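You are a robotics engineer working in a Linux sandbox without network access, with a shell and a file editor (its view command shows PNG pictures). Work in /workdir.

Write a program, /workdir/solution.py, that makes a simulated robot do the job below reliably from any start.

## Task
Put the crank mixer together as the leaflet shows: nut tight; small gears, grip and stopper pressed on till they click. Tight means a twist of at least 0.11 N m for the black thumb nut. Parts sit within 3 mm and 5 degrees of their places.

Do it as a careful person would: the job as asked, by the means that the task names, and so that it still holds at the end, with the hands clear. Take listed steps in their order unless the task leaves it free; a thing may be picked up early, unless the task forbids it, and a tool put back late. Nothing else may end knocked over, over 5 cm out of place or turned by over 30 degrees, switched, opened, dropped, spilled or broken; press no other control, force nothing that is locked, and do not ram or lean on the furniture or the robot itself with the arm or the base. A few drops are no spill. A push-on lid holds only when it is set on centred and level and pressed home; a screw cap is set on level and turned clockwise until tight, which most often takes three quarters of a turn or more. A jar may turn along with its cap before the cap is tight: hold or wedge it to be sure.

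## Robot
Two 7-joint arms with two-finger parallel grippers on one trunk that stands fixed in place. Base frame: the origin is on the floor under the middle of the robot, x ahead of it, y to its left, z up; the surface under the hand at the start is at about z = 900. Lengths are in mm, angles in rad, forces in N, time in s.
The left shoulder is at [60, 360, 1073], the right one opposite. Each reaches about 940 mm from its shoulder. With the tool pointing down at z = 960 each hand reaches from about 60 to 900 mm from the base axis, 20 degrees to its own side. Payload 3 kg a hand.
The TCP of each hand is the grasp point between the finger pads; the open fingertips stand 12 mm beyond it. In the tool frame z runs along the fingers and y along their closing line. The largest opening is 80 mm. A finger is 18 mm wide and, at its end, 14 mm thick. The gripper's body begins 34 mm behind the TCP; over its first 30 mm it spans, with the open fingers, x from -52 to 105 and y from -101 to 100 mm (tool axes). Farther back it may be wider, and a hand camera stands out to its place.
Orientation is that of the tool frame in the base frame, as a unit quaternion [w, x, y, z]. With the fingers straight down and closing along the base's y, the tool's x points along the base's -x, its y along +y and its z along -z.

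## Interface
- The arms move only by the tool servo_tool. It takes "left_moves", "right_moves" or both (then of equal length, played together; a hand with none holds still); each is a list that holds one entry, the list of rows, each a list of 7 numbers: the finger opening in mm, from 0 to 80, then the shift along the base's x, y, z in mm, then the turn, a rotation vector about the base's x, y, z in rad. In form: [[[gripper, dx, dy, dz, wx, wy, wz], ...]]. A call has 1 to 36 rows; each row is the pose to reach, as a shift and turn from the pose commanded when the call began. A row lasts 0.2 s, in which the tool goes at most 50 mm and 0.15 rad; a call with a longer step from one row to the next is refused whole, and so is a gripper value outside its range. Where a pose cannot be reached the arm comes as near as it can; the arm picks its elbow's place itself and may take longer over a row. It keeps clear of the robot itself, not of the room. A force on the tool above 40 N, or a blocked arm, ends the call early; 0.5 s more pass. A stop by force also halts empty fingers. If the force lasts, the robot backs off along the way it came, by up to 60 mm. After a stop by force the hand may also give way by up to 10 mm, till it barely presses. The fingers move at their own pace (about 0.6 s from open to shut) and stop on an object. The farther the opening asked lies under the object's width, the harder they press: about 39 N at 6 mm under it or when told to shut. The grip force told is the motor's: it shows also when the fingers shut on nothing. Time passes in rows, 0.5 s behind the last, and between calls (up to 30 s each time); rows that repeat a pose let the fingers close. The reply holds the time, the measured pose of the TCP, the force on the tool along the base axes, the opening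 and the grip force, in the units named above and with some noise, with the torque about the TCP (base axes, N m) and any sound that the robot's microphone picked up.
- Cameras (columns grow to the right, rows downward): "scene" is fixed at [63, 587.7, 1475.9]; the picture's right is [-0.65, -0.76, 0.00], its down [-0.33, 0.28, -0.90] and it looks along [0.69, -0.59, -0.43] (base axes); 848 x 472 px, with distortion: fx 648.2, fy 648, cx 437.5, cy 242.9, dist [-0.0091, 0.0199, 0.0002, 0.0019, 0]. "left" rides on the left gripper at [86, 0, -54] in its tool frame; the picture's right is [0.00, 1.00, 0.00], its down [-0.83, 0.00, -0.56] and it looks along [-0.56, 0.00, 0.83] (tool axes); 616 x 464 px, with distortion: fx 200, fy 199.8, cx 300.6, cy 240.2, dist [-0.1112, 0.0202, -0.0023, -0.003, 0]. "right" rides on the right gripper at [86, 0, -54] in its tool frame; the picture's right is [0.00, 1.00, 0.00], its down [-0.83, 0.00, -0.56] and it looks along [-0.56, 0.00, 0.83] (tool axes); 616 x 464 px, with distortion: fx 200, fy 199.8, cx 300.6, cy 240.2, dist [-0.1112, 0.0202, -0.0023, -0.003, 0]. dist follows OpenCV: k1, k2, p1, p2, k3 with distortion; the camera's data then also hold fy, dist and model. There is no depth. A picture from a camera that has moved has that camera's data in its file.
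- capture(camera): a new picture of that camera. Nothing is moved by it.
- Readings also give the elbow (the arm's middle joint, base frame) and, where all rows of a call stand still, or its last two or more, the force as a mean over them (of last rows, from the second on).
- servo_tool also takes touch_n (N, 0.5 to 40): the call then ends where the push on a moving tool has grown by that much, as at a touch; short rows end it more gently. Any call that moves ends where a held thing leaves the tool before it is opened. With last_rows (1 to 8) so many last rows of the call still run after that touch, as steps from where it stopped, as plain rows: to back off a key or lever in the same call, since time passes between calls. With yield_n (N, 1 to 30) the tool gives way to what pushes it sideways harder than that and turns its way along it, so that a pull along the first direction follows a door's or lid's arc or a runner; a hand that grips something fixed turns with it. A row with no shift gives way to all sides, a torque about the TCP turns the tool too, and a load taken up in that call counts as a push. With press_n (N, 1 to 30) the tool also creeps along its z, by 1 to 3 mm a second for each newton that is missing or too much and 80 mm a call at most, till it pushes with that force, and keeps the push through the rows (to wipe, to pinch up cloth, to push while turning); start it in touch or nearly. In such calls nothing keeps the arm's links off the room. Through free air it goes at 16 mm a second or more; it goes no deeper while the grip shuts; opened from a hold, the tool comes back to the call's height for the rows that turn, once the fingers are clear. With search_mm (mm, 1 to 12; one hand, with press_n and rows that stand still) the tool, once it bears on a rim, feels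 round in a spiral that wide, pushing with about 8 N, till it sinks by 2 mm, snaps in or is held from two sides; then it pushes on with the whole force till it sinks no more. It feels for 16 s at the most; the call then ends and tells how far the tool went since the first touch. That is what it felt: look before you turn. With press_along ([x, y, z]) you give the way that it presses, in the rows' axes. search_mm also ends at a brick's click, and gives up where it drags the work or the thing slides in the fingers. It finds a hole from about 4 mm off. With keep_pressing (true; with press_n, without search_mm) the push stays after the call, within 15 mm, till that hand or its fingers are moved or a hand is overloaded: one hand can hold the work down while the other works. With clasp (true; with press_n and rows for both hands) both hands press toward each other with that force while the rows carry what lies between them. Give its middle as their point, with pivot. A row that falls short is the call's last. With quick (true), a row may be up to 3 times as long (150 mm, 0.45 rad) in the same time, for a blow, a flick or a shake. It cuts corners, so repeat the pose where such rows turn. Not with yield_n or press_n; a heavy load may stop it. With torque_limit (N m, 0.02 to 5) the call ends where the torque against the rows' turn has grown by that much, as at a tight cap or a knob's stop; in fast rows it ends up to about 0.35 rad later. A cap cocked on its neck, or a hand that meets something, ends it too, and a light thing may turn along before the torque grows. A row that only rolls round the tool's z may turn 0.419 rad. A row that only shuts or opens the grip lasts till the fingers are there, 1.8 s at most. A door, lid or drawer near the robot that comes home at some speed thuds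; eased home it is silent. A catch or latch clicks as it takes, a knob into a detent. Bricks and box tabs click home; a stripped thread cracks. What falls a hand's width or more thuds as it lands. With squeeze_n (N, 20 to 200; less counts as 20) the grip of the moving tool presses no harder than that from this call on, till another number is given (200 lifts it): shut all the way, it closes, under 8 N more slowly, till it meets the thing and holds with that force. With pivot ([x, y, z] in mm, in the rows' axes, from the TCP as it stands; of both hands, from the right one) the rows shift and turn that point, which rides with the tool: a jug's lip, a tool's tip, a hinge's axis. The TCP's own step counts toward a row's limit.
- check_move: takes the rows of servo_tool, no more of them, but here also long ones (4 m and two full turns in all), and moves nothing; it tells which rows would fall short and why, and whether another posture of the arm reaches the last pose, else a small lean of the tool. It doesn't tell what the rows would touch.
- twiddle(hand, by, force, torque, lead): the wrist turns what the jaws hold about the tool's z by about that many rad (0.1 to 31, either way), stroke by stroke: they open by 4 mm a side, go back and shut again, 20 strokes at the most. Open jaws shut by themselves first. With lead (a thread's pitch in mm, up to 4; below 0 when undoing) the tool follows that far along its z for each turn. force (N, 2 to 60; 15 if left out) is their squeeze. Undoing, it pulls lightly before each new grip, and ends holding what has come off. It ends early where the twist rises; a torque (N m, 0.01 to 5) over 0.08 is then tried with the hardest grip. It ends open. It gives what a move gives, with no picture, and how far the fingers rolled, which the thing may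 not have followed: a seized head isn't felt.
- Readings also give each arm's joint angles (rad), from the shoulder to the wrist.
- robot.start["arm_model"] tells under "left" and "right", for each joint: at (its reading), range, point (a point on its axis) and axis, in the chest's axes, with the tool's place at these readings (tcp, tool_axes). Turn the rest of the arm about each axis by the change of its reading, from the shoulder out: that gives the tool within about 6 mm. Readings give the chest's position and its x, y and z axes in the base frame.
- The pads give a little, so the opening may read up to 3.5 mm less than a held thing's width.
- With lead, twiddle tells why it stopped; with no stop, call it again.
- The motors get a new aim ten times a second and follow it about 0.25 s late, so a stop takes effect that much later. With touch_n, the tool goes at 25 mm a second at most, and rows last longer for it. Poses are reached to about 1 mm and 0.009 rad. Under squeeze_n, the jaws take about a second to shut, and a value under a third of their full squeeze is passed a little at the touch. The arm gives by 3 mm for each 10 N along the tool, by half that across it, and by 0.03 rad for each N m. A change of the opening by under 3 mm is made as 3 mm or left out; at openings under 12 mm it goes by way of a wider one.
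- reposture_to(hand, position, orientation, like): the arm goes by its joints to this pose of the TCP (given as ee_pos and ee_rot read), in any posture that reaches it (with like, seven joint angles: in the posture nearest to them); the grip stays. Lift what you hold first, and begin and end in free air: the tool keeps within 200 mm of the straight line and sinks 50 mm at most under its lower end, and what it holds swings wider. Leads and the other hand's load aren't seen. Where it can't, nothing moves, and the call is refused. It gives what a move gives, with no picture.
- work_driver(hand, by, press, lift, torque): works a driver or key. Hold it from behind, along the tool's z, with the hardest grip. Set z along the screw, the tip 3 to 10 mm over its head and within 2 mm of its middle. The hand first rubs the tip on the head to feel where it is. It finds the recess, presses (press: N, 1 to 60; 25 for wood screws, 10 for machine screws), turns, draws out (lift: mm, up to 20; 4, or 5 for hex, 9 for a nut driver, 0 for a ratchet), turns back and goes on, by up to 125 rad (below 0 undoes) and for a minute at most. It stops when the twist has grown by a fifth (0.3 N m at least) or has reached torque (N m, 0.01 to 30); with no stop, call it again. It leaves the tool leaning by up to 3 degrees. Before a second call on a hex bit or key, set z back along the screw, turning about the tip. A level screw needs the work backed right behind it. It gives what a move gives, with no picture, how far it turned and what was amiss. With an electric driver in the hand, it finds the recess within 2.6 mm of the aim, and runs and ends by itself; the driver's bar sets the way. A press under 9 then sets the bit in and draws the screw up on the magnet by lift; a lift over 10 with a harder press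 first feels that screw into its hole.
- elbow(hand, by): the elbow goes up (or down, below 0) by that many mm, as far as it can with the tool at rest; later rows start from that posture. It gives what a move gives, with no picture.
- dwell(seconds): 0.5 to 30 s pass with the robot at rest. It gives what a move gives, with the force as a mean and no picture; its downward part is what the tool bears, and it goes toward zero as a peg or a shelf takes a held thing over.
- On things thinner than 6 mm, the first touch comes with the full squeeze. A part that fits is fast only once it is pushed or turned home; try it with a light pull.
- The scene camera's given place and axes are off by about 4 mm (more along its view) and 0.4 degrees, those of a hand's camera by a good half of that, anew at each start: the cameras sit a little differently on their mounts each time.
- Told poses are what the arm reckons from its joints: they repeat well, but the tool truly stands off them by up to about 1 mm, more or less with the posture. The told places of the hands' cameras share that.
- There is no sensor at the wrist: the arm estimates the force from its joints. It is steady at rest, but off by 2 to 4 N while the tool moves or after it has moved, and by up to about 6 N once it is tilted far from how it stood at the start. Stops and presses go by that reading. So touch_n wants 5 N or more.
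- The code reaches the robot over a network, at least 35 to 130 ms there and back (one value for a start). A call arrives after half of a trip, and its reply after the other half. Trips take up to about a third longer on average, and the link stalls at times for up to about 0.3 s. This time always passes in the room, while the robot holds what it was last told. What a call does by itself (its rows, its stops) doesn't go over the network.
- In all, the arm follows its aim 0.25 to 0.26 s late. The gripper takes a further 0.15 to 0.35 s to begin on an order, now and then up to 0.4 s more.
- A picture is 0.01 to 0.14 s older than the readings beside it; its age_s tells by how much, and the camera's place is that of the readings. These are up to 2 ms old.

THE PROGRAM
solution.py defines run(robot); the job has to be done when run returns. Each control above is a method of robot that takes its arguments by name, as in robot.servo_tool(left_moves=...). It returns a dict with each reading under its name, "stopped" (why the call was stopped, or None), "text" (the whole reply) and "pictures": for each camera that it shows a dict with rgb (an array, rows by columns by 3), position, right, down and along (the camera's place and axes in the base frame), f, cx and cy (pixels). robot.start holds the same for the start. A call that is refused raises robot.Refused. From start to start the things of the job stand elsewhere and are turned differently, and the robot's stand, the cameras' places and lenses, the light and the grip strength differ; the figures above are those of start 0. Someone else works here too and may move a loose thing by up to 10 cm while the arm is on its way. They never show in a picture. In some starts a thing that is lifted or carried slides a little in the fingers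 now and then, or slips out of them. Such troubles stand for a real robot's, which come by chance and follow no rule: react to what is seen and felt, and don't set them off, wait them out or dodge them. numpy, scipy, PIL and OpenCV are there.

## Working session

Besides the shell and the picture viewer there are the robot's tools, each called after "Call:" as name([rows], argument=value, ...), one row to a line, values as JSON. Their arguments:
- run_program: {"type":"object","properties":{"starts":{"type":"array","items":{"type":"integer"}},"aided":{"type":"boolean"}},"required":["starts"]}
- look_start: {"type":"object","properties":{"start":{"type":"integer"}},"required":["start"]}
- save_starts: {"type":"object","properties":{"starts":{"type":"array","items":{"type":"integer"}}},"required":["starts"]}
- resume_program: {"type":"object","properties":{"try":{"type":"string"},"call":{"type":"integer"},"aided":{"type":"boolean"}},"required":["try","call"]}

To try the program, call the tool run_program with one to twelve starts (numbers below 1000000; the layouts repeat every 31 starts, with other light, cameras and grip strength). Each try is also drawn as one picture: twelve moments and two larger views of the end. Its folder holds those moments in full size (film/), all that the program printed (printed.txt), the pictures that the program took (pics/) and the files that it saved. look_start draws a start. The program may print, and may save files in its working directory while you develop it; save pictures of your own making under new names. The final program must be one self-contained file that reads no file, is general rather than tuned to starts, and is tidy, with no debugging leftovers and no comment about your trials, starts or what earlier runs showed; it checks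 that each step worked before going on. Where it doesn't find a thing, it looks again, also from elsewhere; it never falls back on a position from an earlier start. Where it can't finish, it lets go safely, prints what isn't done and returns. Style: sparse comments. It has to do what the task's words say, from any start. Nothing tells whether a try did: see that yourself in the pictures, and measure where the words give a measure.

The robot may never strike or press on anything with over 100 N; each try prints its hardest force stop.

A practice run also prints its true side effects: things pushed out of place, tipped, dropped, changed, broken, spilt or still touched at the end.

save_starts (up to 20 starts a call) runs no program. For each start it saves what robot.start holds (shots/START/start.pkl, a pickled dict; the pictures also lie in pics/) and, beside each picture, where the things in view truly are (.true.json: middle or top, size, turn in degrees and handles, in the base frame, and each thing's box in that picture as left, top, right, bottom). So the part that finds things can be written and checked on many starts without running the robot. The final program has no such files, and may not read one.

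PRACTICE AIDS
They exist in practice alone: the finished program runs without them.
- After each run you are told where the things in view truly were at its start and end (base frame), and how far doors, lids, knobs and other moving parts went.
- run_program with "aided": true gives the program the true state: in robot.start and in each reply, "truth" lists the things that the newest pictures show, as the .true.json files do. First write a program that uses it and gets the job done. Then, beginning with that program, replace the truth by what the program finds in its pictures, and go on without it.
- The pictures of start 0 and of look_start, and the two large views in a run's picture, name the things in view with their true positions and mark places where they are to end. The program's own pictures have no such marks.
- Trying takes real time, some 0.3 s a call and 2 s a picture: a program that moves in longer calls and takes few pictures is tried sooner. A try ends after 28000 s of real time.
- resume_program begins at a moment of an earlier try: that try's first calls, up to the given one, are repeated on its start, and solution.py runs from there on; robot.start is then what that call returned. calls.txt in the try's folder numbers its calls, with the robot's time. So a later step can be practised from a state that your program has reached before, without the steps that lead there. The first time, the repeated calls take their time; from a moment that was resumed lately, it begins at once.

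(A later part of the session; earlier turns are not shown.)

```bash
cd /workdir && head -c 29000 src/d_job.py
```

```text
# ---------------------------------------------------------------- the job

TILTS = (0.0, 0.15, 0.3, -0.15, -0.3, -0.5, -0.7)
HEADINGS = np.arange(24) * np.pi / 12
THREAD, LEAD = 7.5, 1.25
LID_PLAY = np.radians(5.5)  # how far the beaters let the lid turn on the jar


class Part:
    """seat: its foot in the finished mixer. entry, release: heights of its foot just before it meets its pin or hole,
    and where it is let go. grip: the TCP's height over its foot. width: what the jaws then read."""

    def __init__(self, shape, seat, entry, release, grip, width, across=False, clicks=False):
        self.shape, self.seat, self.entry, self.release = shape, Pose(seat), entry, release
        self.grip, self.width, self.across, self.clicks = grip, width, across, clicks
        self.opening = min(79.0, width + 20)
        self.pose = self.held = self.reference = None
        self.fitted = self.done = False


def leaflet():
    return [Part(BEATER, (0, -PIN_Y, 9), 43, 9, 78.5, 10.8), Part(BEATER, (0, PIN_Y, 9), 43, 9, 78.5, 10.8),
            Part(LID, (0, 0, 85), 114, 85, 40, 7.2),
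            Part(PINION, (0, -PIN_Y, 97.5), 114, 104.2, 18, 15, clicks=True),
            Part(PINION, (0, PIN_Y, 97.5), 114, 104.2, 18, 15, clicks=True),
            Part(WHEEL, (0, 0, 97), 145, 97, 30.5, 13),
            Part(COVER, (0, 0, 97), 145, 97, 15, 57.4, across=True),
            Part(CRANK, (0, 0, 114), 145, 114.5, 14, 23, across=True),
            Part(NUT, (0, 0, 127.5), 145, 127.5 + THREAD, 16, 21),
            Part(GRIP, (0, -THROW, 122), 145, 123.7, 29, 20.7, clicks=True),
            Part(STOPPER, (FILLER_X, 0, 90), 104, 91, 23, 19.7, clicks=True)]


class Job:
    def __init__(self, robot):
        self.robot = robot
        self.arms = [Arm(robot, 'left'), Arm(robot, 'right')]
        self.parts = leaflet()
        self.lid, self.crank, self.grip, self.stopper = (
            next(part for part in self.parts if part.shape is shape) for shape in (LID, CRANK, GRIP, STOPPER))
        self.board = self.active = self.load = None
        self.base = None  # the jar's foot, turned as the lid once that is on
        self.lid_turn = self.crank_turn = 0.0
        self.pegs = []

    # ------------------------------------------------------------ what stands where

    def seat(self, part):
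        swung = self.crank_turn if part in (self.crank, self.grip) else 0.0
        return self.base @ upright(0, 0, 0, swung) @ part.seat

    def things(self, *without):
        found = [(JAR, self.base)] if self.base and JAR not in without else []
        for part in self.parts:
            pose = self.seat(part) if part.fitted else self.active.tool @ part.held if part.held else part.pose
            if pose and part not in without:
                found.append((part.shape, pose))
        return found

    def mixer(self):
        """The shape by which the mixer is best seen, its pose, and the things that may hide it."""
        fitted = [part for part in self.parts if part.fitted]
        if not self.lid.fitted:
            return JARS[len(fitted)], self.base, self.things(JAR, *fitted)
        fixed = [part for part in fitted if part.done and part.shape in (PINION, WHEEL, COVER, STOPPER)]
        shape = LID.joined([(part.shape, part.seat.p - self.lid.seat.p) for part in fixed])
        return shape, self.seat(self.lid), self.things(self.lid, *fixed)

    def obstacles(self, wall=True):
        things = self.things(self.load) + [(PEG, peg) for peg in self.pegs]
        things += [(GLASS, self.base)] if self.base and wall else []
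        return np.vstack([np.zeros((0, 3))] + [pose(shape.cloud) for shape, pose in things])

    def apart(self, shape, pose, others):
        return all(norm((pose(shape.middle) - place(other.middle))[:2]) > 0.7 * (shape.girth + other.girth)
                   for other, place in others)

    # ------------------------------------------------------------ looking

    def prepare(self):
        for arm in self.arms:
            arm.calibrate([])
        self.board = Board([arm.first_view for arm in self.arms])
        views = []
        for arm in self.arms:
            self.feel_board(arm)
            mine = self.overview(arm, 0)
            arm.calibrate(mine)
            views += mine
        self.survey(views)

    def feel_board(self, arm):
        """Touches the board near a front corner; both arms then reckon its height alike."""
        board = self.board
        spots = board.spots(10, 30)
        corner = np.array([board.low[0], board.middle[1] + arm.side * (board.high[1] - board.middle[1])])
        room = np.array([norm(board.clutter - spot[:2]).min(initial=50) for spot in spots])
        cost = norm(spots[:, :2] - corner) - 10 * room
        self.use(arm)
        for _ in range(3):
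            spot = spots[cost.argmin()]
            cost[norm(spots - spot) < 50] = np.inf
            stance = np.r_[spot + TIP * UP, 0, 0]
            arm.opening = 0
            arm.go(raised(stance, 130), raised(stance, 35))
            touched = arm.go(raised(stance, -15), touch_n=6)
            felt = arm.tool.p[2] - TIP
            arm.go(raised(stance, 130))
            if touched and abs(felt - board.top) < 12 and arm is self.arms[0]:
                board.top = felt
                return
            if touched and abs(felt - board.top) < 3:
                arm.bias, arm.trust = board.top - felt, 0
                return
        raise Trouble('the board is not felt where it is seen')

    def overview(self, arm, round_):
        vantages = ([(-45, 280, 0), (-45, 90, 0)], [(0, 250, -0.9), (-20, 40, 0.9)], [(-110, 330, 0.5), (-110, 140, -0.4)])
        self.use(arm)
        arm.opening = 80
        views = []
        for dx, dy, heading in vantages[round_]:
            x, y = self.board.middle + (dx, arm.side * dy)
            self.travel(arm, np.array([x, y, self.board.top + 205, arm.side * heading, 0]))
            views.append(arm.look())
        return views

    def survey(self, views=()):
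        """Finds the mixer and the loose parts, looking from further places while something is missing."""
        views = list(views)
        for round_ in range(3):
            if round_ or not views:
                views += [view for arm in self.arms for view in self.overview(arm, round_)]
            missing = self.take_stock(views)
            if not missing:
                return
        raise Trouble('not found: ' + ', '.join(missing))

    def take_stock(self, views):
        def best_of(shape, z, others, count):
            rated = []
            for pose in (pose for view in views for pose in find_painted(shape, view, self.board, z, others)[:3]):
                seen = sorted(views, key=lambda view: norm(view.eye - pose.p))[:3]
                scores = sorted(likeness(view, shape, pose, others) for view in seen)
                rated.append((np.mean(scores[1:]), seen[:2], pose))
            chosen = []
            for score, seen, pose in sorted(rated, key=lambda rating: -rating[0]):
                if score > 0.45 and len(chosen) < count and self.apart(shape, pose, others + [(shape, p) for p in chosen]):
                    chosen.append(settle(shape, pose, seen, others, swing=shape.period / 2 if shape.disc else 0.1))
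            return chosen

        loose = [part for part in self.parts if not part.fitted]
        for part in loose:
            part.pose = None
        found = best_of(self.mixer()[0], self.board.top + self.lid.fitted * self.lid.seat.p[2], [], 1)
        if not found:
            return ['mixer jar']
        self.rebase(found[0])
        for shape in (LID, COVER, CRANK, WHEEL, GRIP, PINION, NUT, STOPPER, BEATER):
            wanted = [part for part in loose if part.shape is shape]
            if wanted and shape is BEATER:
                found = [pose for pose in find_beaters(views, self.board, self.things())
                         if quality(BEATER, pose, views, self.things()) > 0.09][:len(wanted)]
                self.pegs += [pose for pose in found if all(norm(pose.p - peg.p) > 10 for peg in self.pegs)]
            elif wanted:
                found = best_of(shape, self.board.top, self.things(), len(wanted))
            for part, pose in zip(wanted, sorted(found, key=lambda pose: norm(pose.p - self.base.p))):
                part.pose = pose
        return [part.shape.name for part in loose if not part.pose]

    def rebase(self, pose):
        """Takes the jar's or the fitted lid's pose as the mixer's."""
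        before = self.base.yaw if self.base else 0.0
        self.base = upright(*pose.p[:2], self.board.top, before + wrap(pose.yaw - before, self.mixer()[0].period))

    def track_mixer(self, view):
        """Updates the mixer's pose from a close picture; gives how far it was off."""
        before, (shape, pose, others) = self.base, self.mixer()
        near = scan(shape, [pose], lattice(around(24, 1.2), around(24, 1.2), [0]), [view], others)
        pose = settle(shape, near, [view], others, swing=0.15)
        note('track', shape, pose, view, others)  # DEV
        if quality(shape, pose, [view], others) < 0.22:
            others = self.things(JAR, *[part for part in self.parts if part.fitted])
            found = find_painted(shape, view, self.board, pose.p[2], others)
            pose = max([pose, *found], key=lambda pose: quality(shape, pose, [view], others))
            note('track again', shape, pose, view, others)  # DEV
            if quality(shape, pose, [view], others) < 0.17 or norm((pose.p - before.p)[:2]) > 130:
                raise Lost('the mixer is not where it was')
        self.rebase(pose)
        return norm(self.base.p - before.p)

    def check_jar(self, view, reach):
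        """For pictures that show only a part of the jar: makes sure that this is still in its place."""
        others = self.things(JAR)
        if len(edges_in(view, JAR, self.base, others)[0]) > 60:
            pose = scan(JAR, [self.base], lattice(around(reach, 0.7), around(reach, 0.7), [0]), [view], others)
            note('check', JAR, pose, view, others)  # DEV
            if quality(JAR, pose, [view], others) < 0.14:
                raise Lost('the mixer is not where it was')

    def track_crank(self, view):
        others = self.things(self.crank, self.grip if self.grip.fitted else None)
        seat = self.base @ self.crank.seat
        pose = settle(CRANK, seat @ upright(0, 0, 0, self.crank_turn), [view], others, reach=0.8, swing=0.7)
        note('crank', CRANK, pose, view, others)  # DEV
        if quality(CRANK, pose, [view], others) < 0.12:
            raise Trouble('the crank is not seen on the mixer')
        pin = self.base.inv()(pose((0, -THROW, 0)))
        self.crank_turn = np.arctan2(pin[0], -pin[1])

    def track_part(self, part, view):
        """Updates a loose part's pose from a close picture; gives how far it was off."""
        shape, before, others = part.shape, part.pose, self.things(part)
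        if shape is BEATER:
            found = [settle(shape, before, [view], others, reach=4, swing=QUARTER / 2)]
            found = [pose for pose in found if quality(shape, pose, [view], others) > 0.12]
        else:
            found = [settle(shape, before, [view], others, reach=4)]
            if evidence(view, shape, found[0], others) < 1:
                found += find_painted(shape, view, self.board, before.p[2], others)
            found = [pose for pose in found if evidence(view, shape, pose, others) > 0.7 and self.apart(shape, pose, others)]
        if not found:
            raise Lost('it is not where it was')
        part.pose = max(found, key=lambda pose: quality(shape, pose, [view], others))
        note('part', shape, part.pose, view, others)  # DEV
        return norm(part.pose.p - before.p)

    def seen_in_hand(self, part, view, held, loose):
        """The held part's pose in the tool's frame, and how well it fits. loose: it may have slid a good way."""
        shape, tool = part.shape, view.tool
        pads = tool.moved(tool.R @ (0, 0, 4))
        pose = tool @ held
        if loose:
            spins = around(0.12, 0.04) if shape.period else [0]
            poses = [pads @ Pose(R=turn((0, pitch, spin))) @ pads.inv() @ pose
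                     for pitch in around(0.36, 1.5 / shape.span) for spin in spins]
            pose = scan(shape, poses, lattice(around(3, 1), [0], np.arange(-6, 9)) @ tool.R.T, [view])
        spin = 0.02 if shape.period else 1e-4
        pose = refine(shape, pose, [view], (1, 0.3, 1, 1e-4, 0.05, spin) if loose else (1, 0.3, 0.02, 1e-4, 1e-4, spin),
                      frame=pads)
        return tool.inv() @ pose, quality(shape, pose, [view])

    def keep_hold(self, part, view):
        """Keeps how the part looks in the fingers. If it didn't stand level, the picture alone tells how it is held."""
        looked, fit = self.seen_in_hand(part, view, part.held, False)
        if fit < 0.22 or fit < 0.4 and part.shape.span > 30:
            askew, askew_fit = self.seen_in_hand(part, view, part.held, True)
            if askew_fit > fit + 0.12:
                part.held, looked, fit = askew, askew, askew_fit
        part.reference = (part.held, looked, fit)

    def track_hold(self, part, view):
        """Follows the part if it slides in the fingers, by comparing with how it looked when it was gripped."""
        held, looked, fit = part.reference
        steady, steady_fit = self.seen_in_hand(part, view, looked, False)
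        slid, slid_fit = self.seen_in_hand(part, view, looked, True) if steady_fit < 0.72 * fit else (steady, 0)
        has_slid = slid_fit > steady_fit + 0.08
        part.held = (slid if has_slid else steady) @ looked.inv() @ held
        note_hold(part, view, fit, steady_fit, slid_fit, steady, slid, has_slid)  # DEV
        return has_slid

    # ------------------------------------------------------------ planning

    def rated(self, arm, stances, opening, cloud, least, rise, heading, reluctance=0.1):
        """Those of the stances that the arm can take and leave upward, with their costs, cheapest first."""
        found = []
        for stance in stances:
            stance = arm.unwound(stance)
            if stance is None or max(arm.stretch(stance), arm.stretch(raised(stance, rise))) > arm.REACH:
                continue
            body = tool_at(stance)(BODY.corners)
            room = min(clearance(stance, opening, cloud), body[:, 2].min() - self.board.top - 2)
            overhang = body[:, 0].max() - self.board.high[0]
            if room >= least and overhang < 75:
                found.append((15 / min(room + 3, 15) + 4 * abs(stance[4]) + reluctance * abs(stance[3] - heading) +
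                              max(0, overhang - 30) / 10 + max(0, arm.stretch(stance) - 690) / 20, stance))
        return sorted(found, key=lambda option: option[0])

    def grasps(self, arm, part, pose, tilts, cloud):
        headings = pose.yaw + np.array([QUARTER, -QUARTER]) if part.across else HEADINGS
        stances = [np.r_[pose((0, 0, part.grip + tip_depth(tilt) - TIP)), heading, tilt]
                   for heading in headings for tilt in tilts]
        return self.rated(arm, stances, part.opening, cloud, 2.5, 35, arm.stance[3])

    def placings(self, arm, part, held, goal, cloud, rise, heading):
        """Ways to hold the part upright at the goal, turned as the goal where that shows."""
        if part.shape.period:
            facing = (tool_at(carrying(held, goal.p, 0)) @ held).yaw
            headings = goal.yaw - facing + np.arange(0, 2 * np.pi - 0.1, part.shape.period)
        else:
            headings = heading + HEADINGS
        stances = [carrying(held, goal.p, h) for h in headings]
        return self.rated(arm, stances, part.width + 10, cloud, 0.3, rise, heading, 1.5)

    def fittings(self, arm, part, held, cloud, heading):
        goal = self.seat(part).moved((part.release - part.seat.p[2]) * UP)
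        return self.placings(arm, part, held, goal, cloud, self.clear_height(part) - part.release, heading)

    def clear_height(self, part):
        """The height over the board at which the part's foot passes over the mixer as it now is."""
        tops = [other.seat.p[2] + other.shape.height for other in self.parts if other.fitted]
        return max(part.entry, max(tops + [GLASS.height]) + 7)

    def plan(self, part, pose):
        """The arm and the grasp with which a part standing at this pose can be fitted, or None."""
        before, part.pose = part.pose, pose
        cloud, best = self.obstacles(), (np.inf, None)
        part.pose = before
        for arm in self.arms:
            for cost, stance in self.grasps(arm, part, pose, TILTS[:1] if part.shape in (NUT, PINION) else TILTS, cloud):
                cost += 0.5 * (arm is not self.active)
                if cost > best[0] - 1:
                    break
                for more, _ in self.fittings(arm, part, tool_at(stance).inv() @ pose, cloud, stance[3])[:1]:
                    best = min(best, (cost + more, (arm, stance)), key=lambda option: option[0])
        return best[1]

    def free_spot(self, arm, part, held, near):
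        """A stance for putting the part down where there is room and from where it can be fitted, or None."""
        others = self.things(part) + [(PEG, peg) for peg in self.pegs]
        spots = self.board.spots(20, part.shape.radius + 15)
        for shape, pose in others:
            spots = spots[norm((spots - pose.p)[:, :2]) > shape.radius + part.shape.radius + (50 if shape is JAR else 15)]
        spots = spots[[arm.stretch(carrying(held, spot + 40 * UP, 0)) < arm.REACH for spot in spots]]
        cloud = self.obstacles()
        for spot in spots[np.argsort(norm((spots - near)[:, :2]))][:40]:
            pose = Pose(spot, self.base.R)
            for _, stance in self.placings(arm, part, held, pose, cloud, 35, arm.stance[3])[:1]:
                if self.plan(part, pose):
                    return stance
        return None

    # ------------------------------------------------------------ moving

    def use(self, arm):
        if self.active not in (None, arm):
            self.park(self.active)
        self.active = arm

    def park(self, arm):
        self.travel(arm, np.array([480, 330 * arm.side, COUNTER + 300, -0.3 * arm.side, 0]))

    def travel(self, arm, goal, descend=True):
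        """Up, across over everything in between, and down to the goal."""
        start, cloud = arm.stance, self.obstacles()
        hang = tip_depth(max(abs(start[4]), abs(goal[4])))
        if self.load:
            hang = max(hang, start[2] - (arm.tool @ self.load.held)(self.load.shape.corners)[:, 2].min())
        level = cloud[off_path(cloud, start, goal) < 135, 2].max(initial=self.board.top + 40) + 9 + hang
        up, over = (raised(stance, max(0, level - stance[2])) for stance in (start, goal))
        arm.go(up, over, goal) if descend else arm.go(up, over)

    def close_on(self, arm, stance, width):
        """Lowers the open fingers round something and shuts them."""
        if arm.go(stance, touch_n=10) and arm.tool.p[2] > stance[2] + 2:
            raise Lost('the fingers met something on their way down')
        arm.jaws(0)
        if abs(arm.width - width) > min(3.5, width / 2):
            arm.jaws(min(79, max(width, arm.width) + 15))
            raise Lost('the fingers did not close on it')

    def let_go(self, arm, opening, rise=30):
        arm.ease()
        arm.jaws(opening)
        if self.load:
            self.load.held, self.load = None, None
        arm.go(raised(arm.stance, rise))

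    def pick(self, arm, part, stance):
        self.use(arm)
        arm.opening = part.opening
        planned, lift = part.pose, max(part.shape.height + 30 - part.grip, 25)
        self.travel(arm, raised(stance, lift), descend=False)
        view = arm.look()
        self.check_jar(view, 3)
        if self.track_part(part, view) > 8:
            raise Trouble('it has been moved')
        stance[:2] += (part.pose.p - planned.p)[:2]
        arm.go(raised(stance, lift))
        if self.track_part(part, arm.look()) > 8:
            raise Trouble('it has been moved')
        stance[:2] = part.pose.p[:2]
        stance[3] += wrap(part.pose.yaw - planned.yaw, np.pi) * part.across
        arm.go(raised(stance, lift - 12))
        self.close_on(arm, stance, part.width)

        # The fingers centre the part, and square it if it has flat sides.
        held = arm.tool.inv() @ part.pose
        level = tool_at(np.r_[0, 0, 0, stance[3:]])
        yaw = stance[3] + QUARTER + np.pi * round((part.pose.yaw - stance[3] - QUARTER) / np.pi)
        part.held = Pose(held.p * (1, 0, 1), level.R.T @ (turn(UP * yaw) if part.shape is COVER else part.pose.R))
        self.load, arm.holding, arm.clicked = part, True, False
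        self.keep_hold(part, arm.look())

    def put_down(self, arm, part, stance):
        self.travel(arm, raised(stance, 30))
        self.track_hold(part, arm.look())
        foot = (tool_at(stance) @ part.reference[0]).p if part.shape is not BEATER else part.pose.p
        stance = carrying(part.held, np.r_[foot[:2], self.board.top], stance[3])
        arm.go(raised(stance, 27))
        if not self.lower(arm, stance) and part.shape is BEATER:
            raise Trouble('it does not go back on its peg')
        pose = arm.tool @ part.held
        part.pose = upright(*pose.p[:2], self.board.top, pose.yaw)
        self.let_go(arm, part.width + 12, part.shape.height + 20 - part.grip + TIP)

    def lower(self, arm, stance, onto=True):
        """Lowers the load till it rests, feeling for the hole if it is held up; says whether it arrived."""
        stance = stance.copy()
        for force in (7, 11, 12):
            if force == 12:
                arm.press(8, search_mm=3)
                stance[:2] = arm.tool.p[:2]
            arm.go(raised(stance, -8 * onto), touch_n=force)
            trace('lower', arm, arm.tool.p[2] - stance[2])  # DEV
            if arm.tool.p[2] - stance[2] < 2.2:
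                return True
        return False

    def bring_over(self, arm, part):
        """Carries the part to just above its seat, and gives the stance in which it is let go."""
        def aim():
            options = self.fittings(arm, part, part.held, self.obstacles(), arm.stance[3])
            if not options:
                raise Trouble('there is no way to its seat with this hold')
            return options[0][1]

        clear = self.clear_height(part)
        for _ in range(3):
            self.travel(arm, raised(aim(), clear - part.release), descend=False)
            if self.check_aim(arm, part) < 8:
                break
        else:
            raise Lost('the mixer does not stay in place')
        if arm.stance[2] - aim()[2] > part.entry - part.release + 12:
            arm.go(raised(aim(), clear - part.release), raised(aim(), part.entry - part.release))
            self.check_aim(arm, part)
        stance = aim()
        arm.go(raised(stance, part.entry - part.release))
        return stance

    def check_aim(self, arm, part):
        view = arm.look()
        if self.track_hold(part, view) and part.shape is NUT:
            raise Trouble('it has slid in the fingers')
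        if part is self.lid:
            self.check_jar(view, 1.4)
            return 0
        moved = self.track_mixer(view)
        if part is self.grip:
            self.track_crank(view)
        return moved

    def fit(self, part):
        self.place_jar()
        plan = self.plan(part, part.pose)
        if not plan:
            self.shift(part)
            plan = self.plan(part, part.pose)
        if not plan:
            raise Trouble('no hand can bring it to its seat')
        arm, stance = plan
        trace(f'plan {part.shape.name} {stance.round(2)}', arm)  # DEV
        self.pick(arm, part, stance)
        for _ in range(2):
            stance = self.bring_over(arm, part)
            note_aim(part, self.seat(part), arm)  # DEV
            if self.lower(arm, stance, onto=part.shape is not PINION):
                break
            arm.go(raised(arm.stance, 12))
        else:
            raise Lost('it does not go onto its seat')
        part.fitted = True
        if part.shape is NUT:
            self.tighten(arm, part)
        self.let_go(arm, min(79, part.width + 10), part.shape.height + 22 - part.grip + TIP)

    def shift(self, part):
        """Moves a part that stands awkwardly to a spot from where it can be fitted."""
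        cloud = self.obstacles()
        options = [(cost, arm, stance) for arm in self.arms
                   for cost, stance in self.grasps(arm, part, part.pose, TILTS, cloud)]
        for _, arm, stance in sorted(options, key=lambda option: option[0])[:6]:
            goal = self.free_spot(arm, part, tool_at(stance).inv() @ part.pose, part.pose.p)
            if goal is not None:
                self.pick(arm, part, stance)
                return self.put_down(arm, part, goal)

    def place_jar(self, tries=3):
        """Slides the open jar to where both hands work over it, and have room beside it, if it doesn't stand so."""
        if self.lid.fitted or not tries:
            return
        here = self.base.p
        spots = np.vstack([here, self.board.spots(4, JAR.radius + 10)])
        cost = norm(spots - here)
        for arm in self.arms:
            cost += 40 * np.maximum(0, norm((spots - arm.shoulder)[:, :2]) - 738)
        for part in self.parts:
            if not part.fitted and part.shape is not BEATER:
                cost += 4 * np.maximum(0, 128 - norm(spots - part.pose.p))
        cloud = self.obstacles(wall=False)
        cloud = cloud[norm((cloud - here)[:, :2]) > JAR.radius + 1]
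        free = (i for i in np.argsort(cost) if not i or off_path(cloud, here, spots[i]).min() > JAR.radius + 2)
        best = next(free)
        if cost[0] - cost[best] > 100:
            self.drag_jar(spots[best])
            self.place_jar(tries - 1)

    def drag_jar(self, goal):
        cloud, options = self.obstacles(wall=False), []
        way = np.r_[goal - self.base.p, 0, 0]
        stances = [np.r_[self.base.p + turn(UP * a) @ (58.5, 0, 82), a + side, 0]
                   for a in HEADINGS for side in (QUARTER, -QUARTER)]
        for arm in self.arms:
            options += [(cost, arm, stance) for cost, stance in self.rated(arm, stances, 34, cloud, 4, 40, arm.stance[3])
                        if self.rated(arm, [stance + way], 34, cloud, 4, 40, 0)]
        if not options:
            raise Trouble('the jar is out of reach')
        _, arm, stance = min(options, key=lambda option: option[0])
        self.use(arm)
        arm.opening = 34
        self.travel(arm, raised(stance, 45), descend=False)
        before = self.base.p
        if self.track_mixer(arm.look()) > 8:
            return
        stance[:3] += self.base.p - before
        arm.go(raised(stance, 28))
        self.close_on(arm, stance, 3.2)
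        arm.go(stance + np.r_[goal - self.base.p, 0, 0], touch_n=15)
        self.base = self.base.moved((arm.tool.p - stance[:3]) * (1, 1, 0))
        self.let_go(arm, 30, 45)
        self.track_mixer(arm.look())

    def regrip(self, arm, height):
        arm.ease()
        arm.jaws(34)
        top = arm.bearing(self.base.p) + arm.roll_range[1]
        arm.roll(top - arm.stance[3])
        arm.go(np.r_[self.base.p[:2], height, top, 0])
        arm.jaws(0, squeeze_n=36)

    def tighten(self, arm, nut):
        """Spins the nut down its thread, then turns it home while bearing down so that the jar stays put."""
        def room():
            return arm.stance[3] - arm.bearing(self.base.p) - arm.roll_range[0]

        yaw, start = self.base.yaw, arm.tool.p[2]
        self.base = upright(*(arm.tool @ nut.held).p[:2], self.board.top, yaw)
        left = 2 * np.pi * THREAD / LEAD - 1.0
        while left > 0.01:
            stroke = min(left, room())
            arm.roll(-stroke, press_n=4)
            left -= stroke
            trace(f'stroke {left:.1f}', arm, arm.tool.p[2] - start)  # DEV
            self.regrip(arm, start - THREAD + (left + 1) * LEAD / (2 * np.pi) + 2 * (left < 0.01))
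        for step in range(40):
            if room() < 0.5:
                self.regrip(arm, start - THREAD + 2)
            arm.press(18, rows=5 if arm.push < 12 else 1)
            arm.roll(-1.3 if step == 0 else -0.4, rate=0.1, rest=3, press_n=18)
            twists = [arm.twist]
            for _ in range(3):
                arm.roll(-0.06, rest=3, press_n=18)
                twists.append(arm.twist)
            trace(f'tighten {twists}', arm, arm.tool.p[2] - start)  # DEV
            if np.mean(twists) > 0.19:
                break
        else:
            raise Trouble('the nut does not come tight')
        arm.ease()
        arm.jaws(34, squeeze_n=200)
        self.let_go(arm, 34, 30)
        self.track_mixer(arm.look())
        self.lid_turn = float(np.clip(self.lid_turn + wrap(self.base.yaw - yaw), -LID_PLAY, LID_PLAY))

    def press_home(
```

```bash
cd /workdir && tail -c +29001 src/d_job.py; cat dev/build.py dev/hooks.py dev/ed.py dev/t.py dev/exp_head.py
```

```text
self, part):
        """Presses on the part's top with the shut fingers till it clicks."""
        arm = self.active
        top = self.seat(part)((0, 0, part.shape.height + TIP))
        stances = [np.r_[top, heading, 0] for heading in arm.stance[3] + HEADINGS]
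        cloud = self.obstacles()
        options = self.rated(arm, stances, 0, cloud[norm((cloud - top)[:, :2]) > 12], 0.5, 10, arm.stance[3])
        if not options:
            raise Trouble('there is no room to press it')
        stance = options[0][1]
        arm.jaws(0)
        self.travel(arm, raised(stance, 12)) if abs(stance[3] - arm.stance[3]) > 0.1 else arm.go(raised(stance, 12))
        arm.go(raised(stance, -4), touch_n=6)
        trace('top', arm, arm.tool.p[2] - stance[2])  # DEV
        if -2 < arm.tool.p[2] - stance[2] < 8:
            for force in (20, 30):
                if not arm.clicked:
                    arm.press(force)
                    trace(f'press {force}', arm, arm.tool.p[2] - stance[2])  # DEV
            if not arm.clicked:
                arm.go(raised(arm.stance, -8), touch_n=6)
        arm.go(raised(stance, 25))
        if not arm.clicked:
            raise Trouble('it did not click')

    def check_fitted(self, part):
        arm = self.active
        view = arm.look()
        self.track_mixer(view)
        if part in (self.crank, self.grip):
            self.track_crank(view)
        seat, others = self.seat(part), self.things(part)
        pose = settle(part.shape, seat, [view], others, reach=3, swing=QUARTER / 2 if part.shape is BEATER else 0.1)
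        note('fitted', part.shape, pose, view, others)  # DEV

    def finish(self, part):
        if part.clicks:
            self.press_home(part)
        self.check_fitted(part)
        part.done = True

    def recover(self, trouble):
        """Frees the hand after a step that failed, and looks afresh where something is not as it was."""
        arm, part = self.active, self.load
        if part and arm.holding and not part.fitted:
            stance = carrying(part.held, part.pose.p, arm.stance[3]) if part.shape is BEATER else \
                self.free_spot(arm, part, part.held, part.pose.p)
            if stance is None:
                raise Trouble('there is no room to put it down')
            self.put_down(arm, part, stance)
        elif part:
            self.let_go(arm, part.opening)
            trouble = Lost()
        if isinstance(trouble, Lost):
            self.survey()

    def assemble(self, part):
        for _ in range(8):
            try:
                if not part.fitted:
                    self.fit(part)
                return self.finish(part)
            except Trouble as trouble:
                print(f'{part.shape.name}: {trouble}')
                self.recover(trouble)
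        raise Trouble(f'the {part.shape.name} could not be fitted')

    def inspect(self):
        arm = self.active
        arm.opening = 40
        x, y = self.base.p[:2] + (15, -15)
        self.travel(arm, np.array([x, y, self.board.top + 178, 0.3, 0]))
        view = arm.look()
        yaw = self.base.yaw
        self.track_mixer(view)
        self.track_crank(view)
        return wrap(self.base.yaw - yaw)

    def swing(self, handle, by):
        """Grips a fitted part and carries it round the mixer's axis."""
        cloud, seat = self.obstacles(), self.seat(handle)
        options = [(cost + (arm is not self.active), arm, stance) for arm in self.arms
                   for cost, stance in self.grasps(arm, handle, seat, TILTS[:3], cloud)]
        if not options:
            raise Trouble(f'the {handle.shape.name} is out of reach')
        _, arm, stance = min(options, key=lambda option: option[0])
        self.use(arm)
        arm.opening = handle.opening
        self.travel(arm, raised(stance, 20))
        self.close_on(arm, stance, handle.width)
        arc = [np.r_[self.base.p + turn(UP * a) @ (stance[:3] - self.base.p), stance[3] + a, stance[4]]
               for a in np.linspace(0, by, 4)[1:]]
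        arm.go(*arc, touch_n=15)
        self.let_go(arm, handle.width + 12, 35)

    def square_up(self):
        """Turning the nut drags the lid and the crank round: they are turned back."""
        self.inspect()
        for _ in range(6):
            trace(f'square lid {np.degrees(self.lid_turn):.1f} crank {np.degrees(self.crank_turn):.1f}', self.active)  # DEV
            if abs(self.lid_turn) > np.radians(1.8):
                self.swing(self.stopper, -self.lid_turn)
            elif abs(self.crank_turn + self.lid_turn / 2) > np.radians(1.8):
                self.swing(self.grip, -self.crank_turn - self.lid_turn / 2)
            else:
                return
            self.lid_turn = float(np.clip(self.lid_turn + self.inspect(), -LID_PLAY, LID_PLAY))
        raise Trouble('the lid and the crank do not stay square')

    def withdraw(self):
        try:
            if self.load:
                self.let_go(self.active, self.load.opening)
            if self.active:
                self.park(self.active)
        except (Trouble, self.robot.Refused) as trouble:
            print(f'The hand is not clear: {trouble}')


def run(robot):
    job = Job(robot)
    try:
        job.prepare()
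        for part in job.parts:
            job.assemble(part)
        job.square_up()
        print('The mixer is assembled.')
    except (Trouble, robot.Refused) as trouble:
        print(f'Stopped: {trouble}. Not fitted:', ', '.join(part.shape.name for part in job.parts if not part.done) or 'none')
    job.withdraw()
import glob,sys,re
src=''.join(open(f).read() for f in sorted(glob.glob('/workdir/src/[a-z]_*.py')))
if 'final' in sys.argv:
    src=''.join(l for l in src.splitlines(True) if not l.rstrip().endswith('# DEV'))
else:
    src+=open('/workdir/dev/hooks.py').read()
    for f in sys.argv[1:]: src+='\n'+open(f).read()
compile(src,'solution.py','exec')
open('/workdir/solution.py','w').write(src)
print(len(src.splitlines()),'lines')


# DEV hooks
import pickle, time, traceback
np.set_printoptions(precision=2, suppress=True, linewidth=200)
import builtins
_log = open('log.txt', 'w')
def print(*a):
    builtins.print(*a, file=_log, flush=True)
    if a and isinstance(a[0], str) and not a[0].startswith((' ', 'stock')): builtins.print(*a)
_NAMES = {'mixer jar': JAR, 'wire beater': BEATER, 'geared lid': LID, 'large yellow gear': WHEEL, 'gear cover': COVER, 'white crank': CRANK, 'small red gear': PINION, 'black thumb nut': NUT, 'red crank grip': GRIP, 'teal stopper': STOPPER}
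_S = {'n': 0, 'clock': 0, 'job': None, 'truth': []}
def _tposes(T):
    out = []
    for t in T:
        if t['name'] in _NAMES and 'yaw' in t:
            s = _NAMES[t['name']]; P = upright(t['centre'][0], t['centre'][1], t['foot_top_z'][0], np.radians(t['yaw'] + 90))
            if s is CRANK: P = P @ Pose((0, 24.5, 0))
            P.t = t; out.append((s, P))
    return out
def _true(shape, pose, T):
    shape = next((s for s in _NAMES.values() if s.name == shape.name), shape)
    c = [p for s, p in _tposes(T) if s is shape]
    return min(c, key=lambda p: norm(p.p - pose.p)) if c else None
def _err(shape, pose, T, tool=None):
    t = _true(shape, pose, T)
    if not t: return f'at {pose.p.round(1)} yaw {np.degrees(pose.yaw):.1f}'
    d = pose.p - t.p
    if tool is not None:
        h = tool.R[:, 1]; d = np.array([d[0] * h[1] - d[1] * h[0], d[0] * h[0] + d[1] * h[1], d[2]])
    return f'err {d.round(1)}' + (f' yaw {np.degrees(wrap(pose.yaw - t.yaw, shape.period)):.1f}' if shape.period else '') + (f" tilt {t.t['tilt']}" if t.t['tilt'] > 1 else '')
def note(tag, shape, pose, view, others):
    print(f"   #{view.n} {tag} {shape.name} L{likeness(view, shape, pose, others) if shape.paint != 'metal' else 0:.2f} q{quality(shape, pose, [view], others):.2f}", _err(shape, pose, view.truth, view.tool))
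def _six(a, b):
    d = a @ b.inv(); return f'{(a.p - b.p).round(1)} pitch {np.degrees(rotvec(d.R)[1]):.1f}'
def note_hold(part, view, fit, a, b, steady, slid, has):
    print(f"   #{view.n} hold q{fit:.2f} steady q{a:.2f}" + (f' loose q{b:.2f} {_six(slid, part.reference[1])}' if b else ''), 'SLID' * bool(has), _err(part.shape, view.tool @ part.held, view.truth, view.tool))
def note_aim(part, seat, arm):
    print('   aim off', ((arm.tool @ part.held).p - seat.p)[:2].round(1), 'stance', arm.stance.round(2))
def trace(tag, arm, v=None):
    print(f" t{_S['clock']:.0f} {arm.name} {tag}" + (f' dz {v:.1f} F{arm.push} w{arm.width}' if v is not None else '') + '')
_read = Arm.read
def read(self, reply):
    _read(self, reply); _S['clock'] = reply['clock']
    extra = [l for l in reply['text'].split('\n') if not any(l.startswith(k) for k in ('clock', 'left_', 'right_', 'chest', 'left joints', 'right joints', 'head pan')) and 'as much as was asked' not in l and 'stops so far' not in l]
    if extra and reply['clock'] > 0: print(f"   t{reply['clock']} !", *[e[:200] for e in extra])
Arm.read = read
def look(self):
    rep = self.robot.capture(camera=self.name)
    v = View(rep['pictures'][self.name], self.mount, self.tool, self.width); v.truth = rep.get('truth') or []; v.n = _S['n']
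    job = _S['job']; rep['hand'] = (self.tool.p, self.tool.R, self.width); rep['mount'] = (self.mount.p, self.mount.R)
    rep['things'] = [(s.name, p.p, p.R) for s, p in job.things()]; rep['top'] = job.board.top
    rep['load'] = job.load and (job.load.shape.name, job.load.held.p, job.load.held.R)
    pickle.dump(rep, open(f"p{_S['n']:03d}_{self.name}.pkl", 'wb')); _S['n'] += 1
    return v
Arm.look = look
_stock = Job.take_stock
def take_stock(self, views):
    t = time.process_time(); m = _stock(self, views); T = [t for v in views for t in v.truth]
    bad = [(s, p) for s, p in self.things() if _true(s, p, T) and (norm(_true(s, p, T).p - p.p) > 2.2 or _true(s, p, T).t['tilt'] > 2 or s.period and abs(wrap(_true(s, p, T).yaw - p.yaw, s.period)) > 0.05)]
    print(f'stock top {self.board.top:.1f} bias {self.arms[1].bias:.1f} missing {m} cpu {time.process_time() - t:.0f}:', '; '.join(f'{s.name} {_err(s, p, T)}' for s, p in bad))
    odd = {(t['name'], tuple(t['centre']), t['tilt']) for t in T if t['name'] in _NAMES and (t.get('tilt', 0) > 4 or t['foot_top_z'][0] < 960)}
    if odd: print(' odd', odd)
    return m
Job.take_stock = take_stock
_init = Job.__init__
def init(self, robot):
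    _S['job'] = self; _init(self, robot)
Job.__init__ = init
_recover = Job.recover
def recover(self, trouble):
    _S['troubles'] = _S.get('troubles', 0) + 1
    if _S['troubles'] > _S.get('most', 3): raise Trouble('dev: too many troubles')
    _recover(self, trouble)
Job.recover = recover
def sub(f,a,b):
    f='/workdir/src/'+f; s=open(f).read(); assert s.count(a)==1,(f,a,s.count(a)); open(f,'w').write(s.replace(a,b))
def rep(f,start,end,new):
    f='/workdir/src/'+f; s=open(f).read(); assert s.count(start)==1,(start,s.count(start)); i=s.index(start); j=s.index(end,i+len(start)); open(f,'w').write(s[:i]+new+s[j:])
A,B,C,D='a_geometry.py','b_vision.py','c_motion.py','d_job.py'
import json,sys,glob,pickle,time,re
for f in sorted(glob.glob('/workdir/src/[a-z]_*.py')): exec(compile(open(f).read(),f,'exec'))
np.set_printoptions(precision=2,suppress=True,linewidth=200)
NOM=Pose([85.75,0,-54.68],turn(np.radians([-26.8,-26.8,87.08])))
def lv(f,mount=None):
    r=pickle.load(open(f,'rb')); pic=list(r['pictures'].values())[0]
    if 'hand' in r: p,R,w=r['hand']; tool=Pose(p,R)
    else:
        tool=told_camera(pic)@NOM.inv(); w=80
    if mount is None: mount=Pose(*r['mount']) if 'mount' in r else NOM
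    v=View(pic,mount,tool,w); v.truth=r.get('truth',[]); v.name=f.split('/')[-1][:-4]; v.rep=r; return v
NAMES={'mixer jar':JAR,'wire beater':BEATER,'geared lid':LID,'large yellow gear':WHEEL,'gear cover':COVER,'white crank':CRANK,'small red gear':PINION,'black thumb nut':NUT,'red crank grip':GRIP,'teal stopper':STOPPER}
def tposes(T):
    out=[]
    for t in T:
        if t['name'] in NAMES:
            s=NAMES[t['name']]; P=upright(t['centre'][0],t['centre'][1],t['foot_top_z'][0],np.radians(t['yaw']+90))
            if s is CRANK: P=P@Pose((0,24,0))
            out.append((s,P))
    return out
def tile(v,items,size=300,others=(),centre=None,rad=None,raw=False,title=''):
    s,P=items[0]; px=v.pixel(P(s.corners)); c=(px.min(0)+px.max(0))/2 if centre is None else np.array(centre); r=rad or np.ptp(px,axis=0).max()*0.62+4; k=size/(2*r)
    M=np.array([[-k,0,size/2+k*c[0]],[0,-k,size/2+k*c[1]]])
    im=cv2.warpAffine(v.rgb,M,(size,size),flags=cv2.INTER_CUBIC); im=np.clip(im,0,255).astype(np.uint8)[...,::-1].copy()
    if not raw:
      for i,(s,P) in enumerate(items):
        if s in (FINGER,PALM): pts=s.outline(P.inv()(v.eye))[0]
        else: pts,_=edges_in(v,s,P,others)
        for q in v.pixel(P(pts))@M[:,:2].T+M[:,2]: cv2.circle(im,(int(q[0]*8),int(q[1]*8)),8,[(255,0,0),(255,0,255),(0,255,0)][i%3],-1,cv2.LINE_AA,3)
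    cv2.putText(im,title or v.name,(3,12),0,0.42,(0,255,255),1); return im
def sheet(ims,cols,out='pics/m.png'):
    ims=list(ims)
    while len(ims)%cols: ims.append(np.zeros_like(ims[0]))
    cv2.imwrite(out,np.vstack([np.hstack(ims[i:i+cols]) for i in range(0,len(ims),cols)]))
def mt(m): return np.r_[m.p,np.degrees(rotvec(m.R))]
def startview(n,h,mount=NOM):
    r=pickle.load(open(f'shots/{n}/start.pkl','rb'))
    v=View(r['pictures'][h],mount,Pose(r[h+'_ee_pos'],Rotation.from_quat(np.roll(r[h+'_ee_rot'],-1)).as_matrix()),80); v.name=f'{n}{h}'; v.truth=json.load(open(f'shots/{n}/pics/000_{h}.true.json'))['things']; return v
def md(m): return mt(NOM.inv()@m)
class Ax:
    def __init__(s,xr,yr,size=640):
        s.im=np.full((size,size,3),255,np.uint8); s.o=np.array([xr[0],yr[1]]); s.k=np.array([size/(xr[1]-xr[0]),-size/(yr[1]-yr[0])])
        for t in np.arange(-4,4,.25):
            x,y=((t-s.o)*s.k).astype(int); cv2.line(s.im,(x,0),(x,size),(220,)*3); cv2.line(s.im,(0,y),(size,y),(220,)*3); cv2.putText(s.im,str(t),(x,size-3),0,.35,(0,0,0)); cv2.putText(s.im,str(t),(0,y),0,.35,(0,0,0))
    def plot(s,x,y,*a,c=(0,0,0),ms=2):
        for q in (np.c_[x,y]-s.o)*s.k: cv2.circle(s.im,tuple(map(int,q)),ms-1,c,-1)
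def alltruth(n):
    T={}
    for h in ('left','right','scene'):
        for t in json.load(open(f'shots/{n}/pics/000_{h}.true.json'))['things']: T[t['name'],tuple(t['centre'])]=t
    return list(T.values())
COL={'wood':(60,130,190),'red':(0,0,255),'yellow':(0,255,255),'teal':(200,200,0),'white':(255,255,255),'black':(120,0,120)}
def painted(v):
    im=np.zeros(v.rgb.shape,np.uint8)
    for k,c in COL.items(): im[v.paints[k]>0]=c
    return im
def bgr(v): return v.rgb.astype(np.uint8)[...,::-1].copy()
SH={s.name:s for s in (JAR,BEATER,LID,PINION,WHEEL,COVER,CRANK,NUT,GRIP,STOPPER)}
def rv(run,n):
    v=lv(glob.glob(f'runs/{run}/p{n:03d}_*.pkl')[0]); v.things=[(SH[a],Pose(p,R)) for a,p,R in v.rep['things']]; v.T=tposes(v.truth); return v
def tr(v,s): return [p for x,p in v.T if x is s]
import numpy as np
R=None
def show(tag,rep):
    print(f"{tag}: t{rep['clock']:.0f} p{rep['right_ee_pos']} F{rep['right_wrist_force']} Mz {rep['right_moment'][2]} w{rep['right_gripper_width']} g{rep['right_grip_force']} j7 {rep['right_joint angles'][6]}", (rep['stopped'] or '')[:70], [l[:80] for l in rep['text'].split('\n') if 'heard' in l or 'rolled' in l] or '')
    return rep
def mv(rows,w=0,**k): return R.servo_tool(right_moves=[[[w,*map(float,r)] for r in rows]],**k)
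def roll(by,rate=.41,rest=0,w=0,**k):
    n=int(abs(by)/rate)+1; return mv([[0,0,0,0,0,by*min(i+1,n)/n] for i in range(n+rest)],w,**k)
Z=[0]*6
def truth():
    T=R.capture(camera='right')['truth']
    print('     ',' '.join(f"{t['name'].split()[-1]} {t['centre'][0]:.0f},{t['centre'][1]:.0f} {t['yaw']+90:.0f}" + (f" z{t['centre'][2]:.0f}" if 'nut' in t['name'] else '') for t in T if t['name'] in('mixer jar','geared lid','white crank','black thumb nut')))
```

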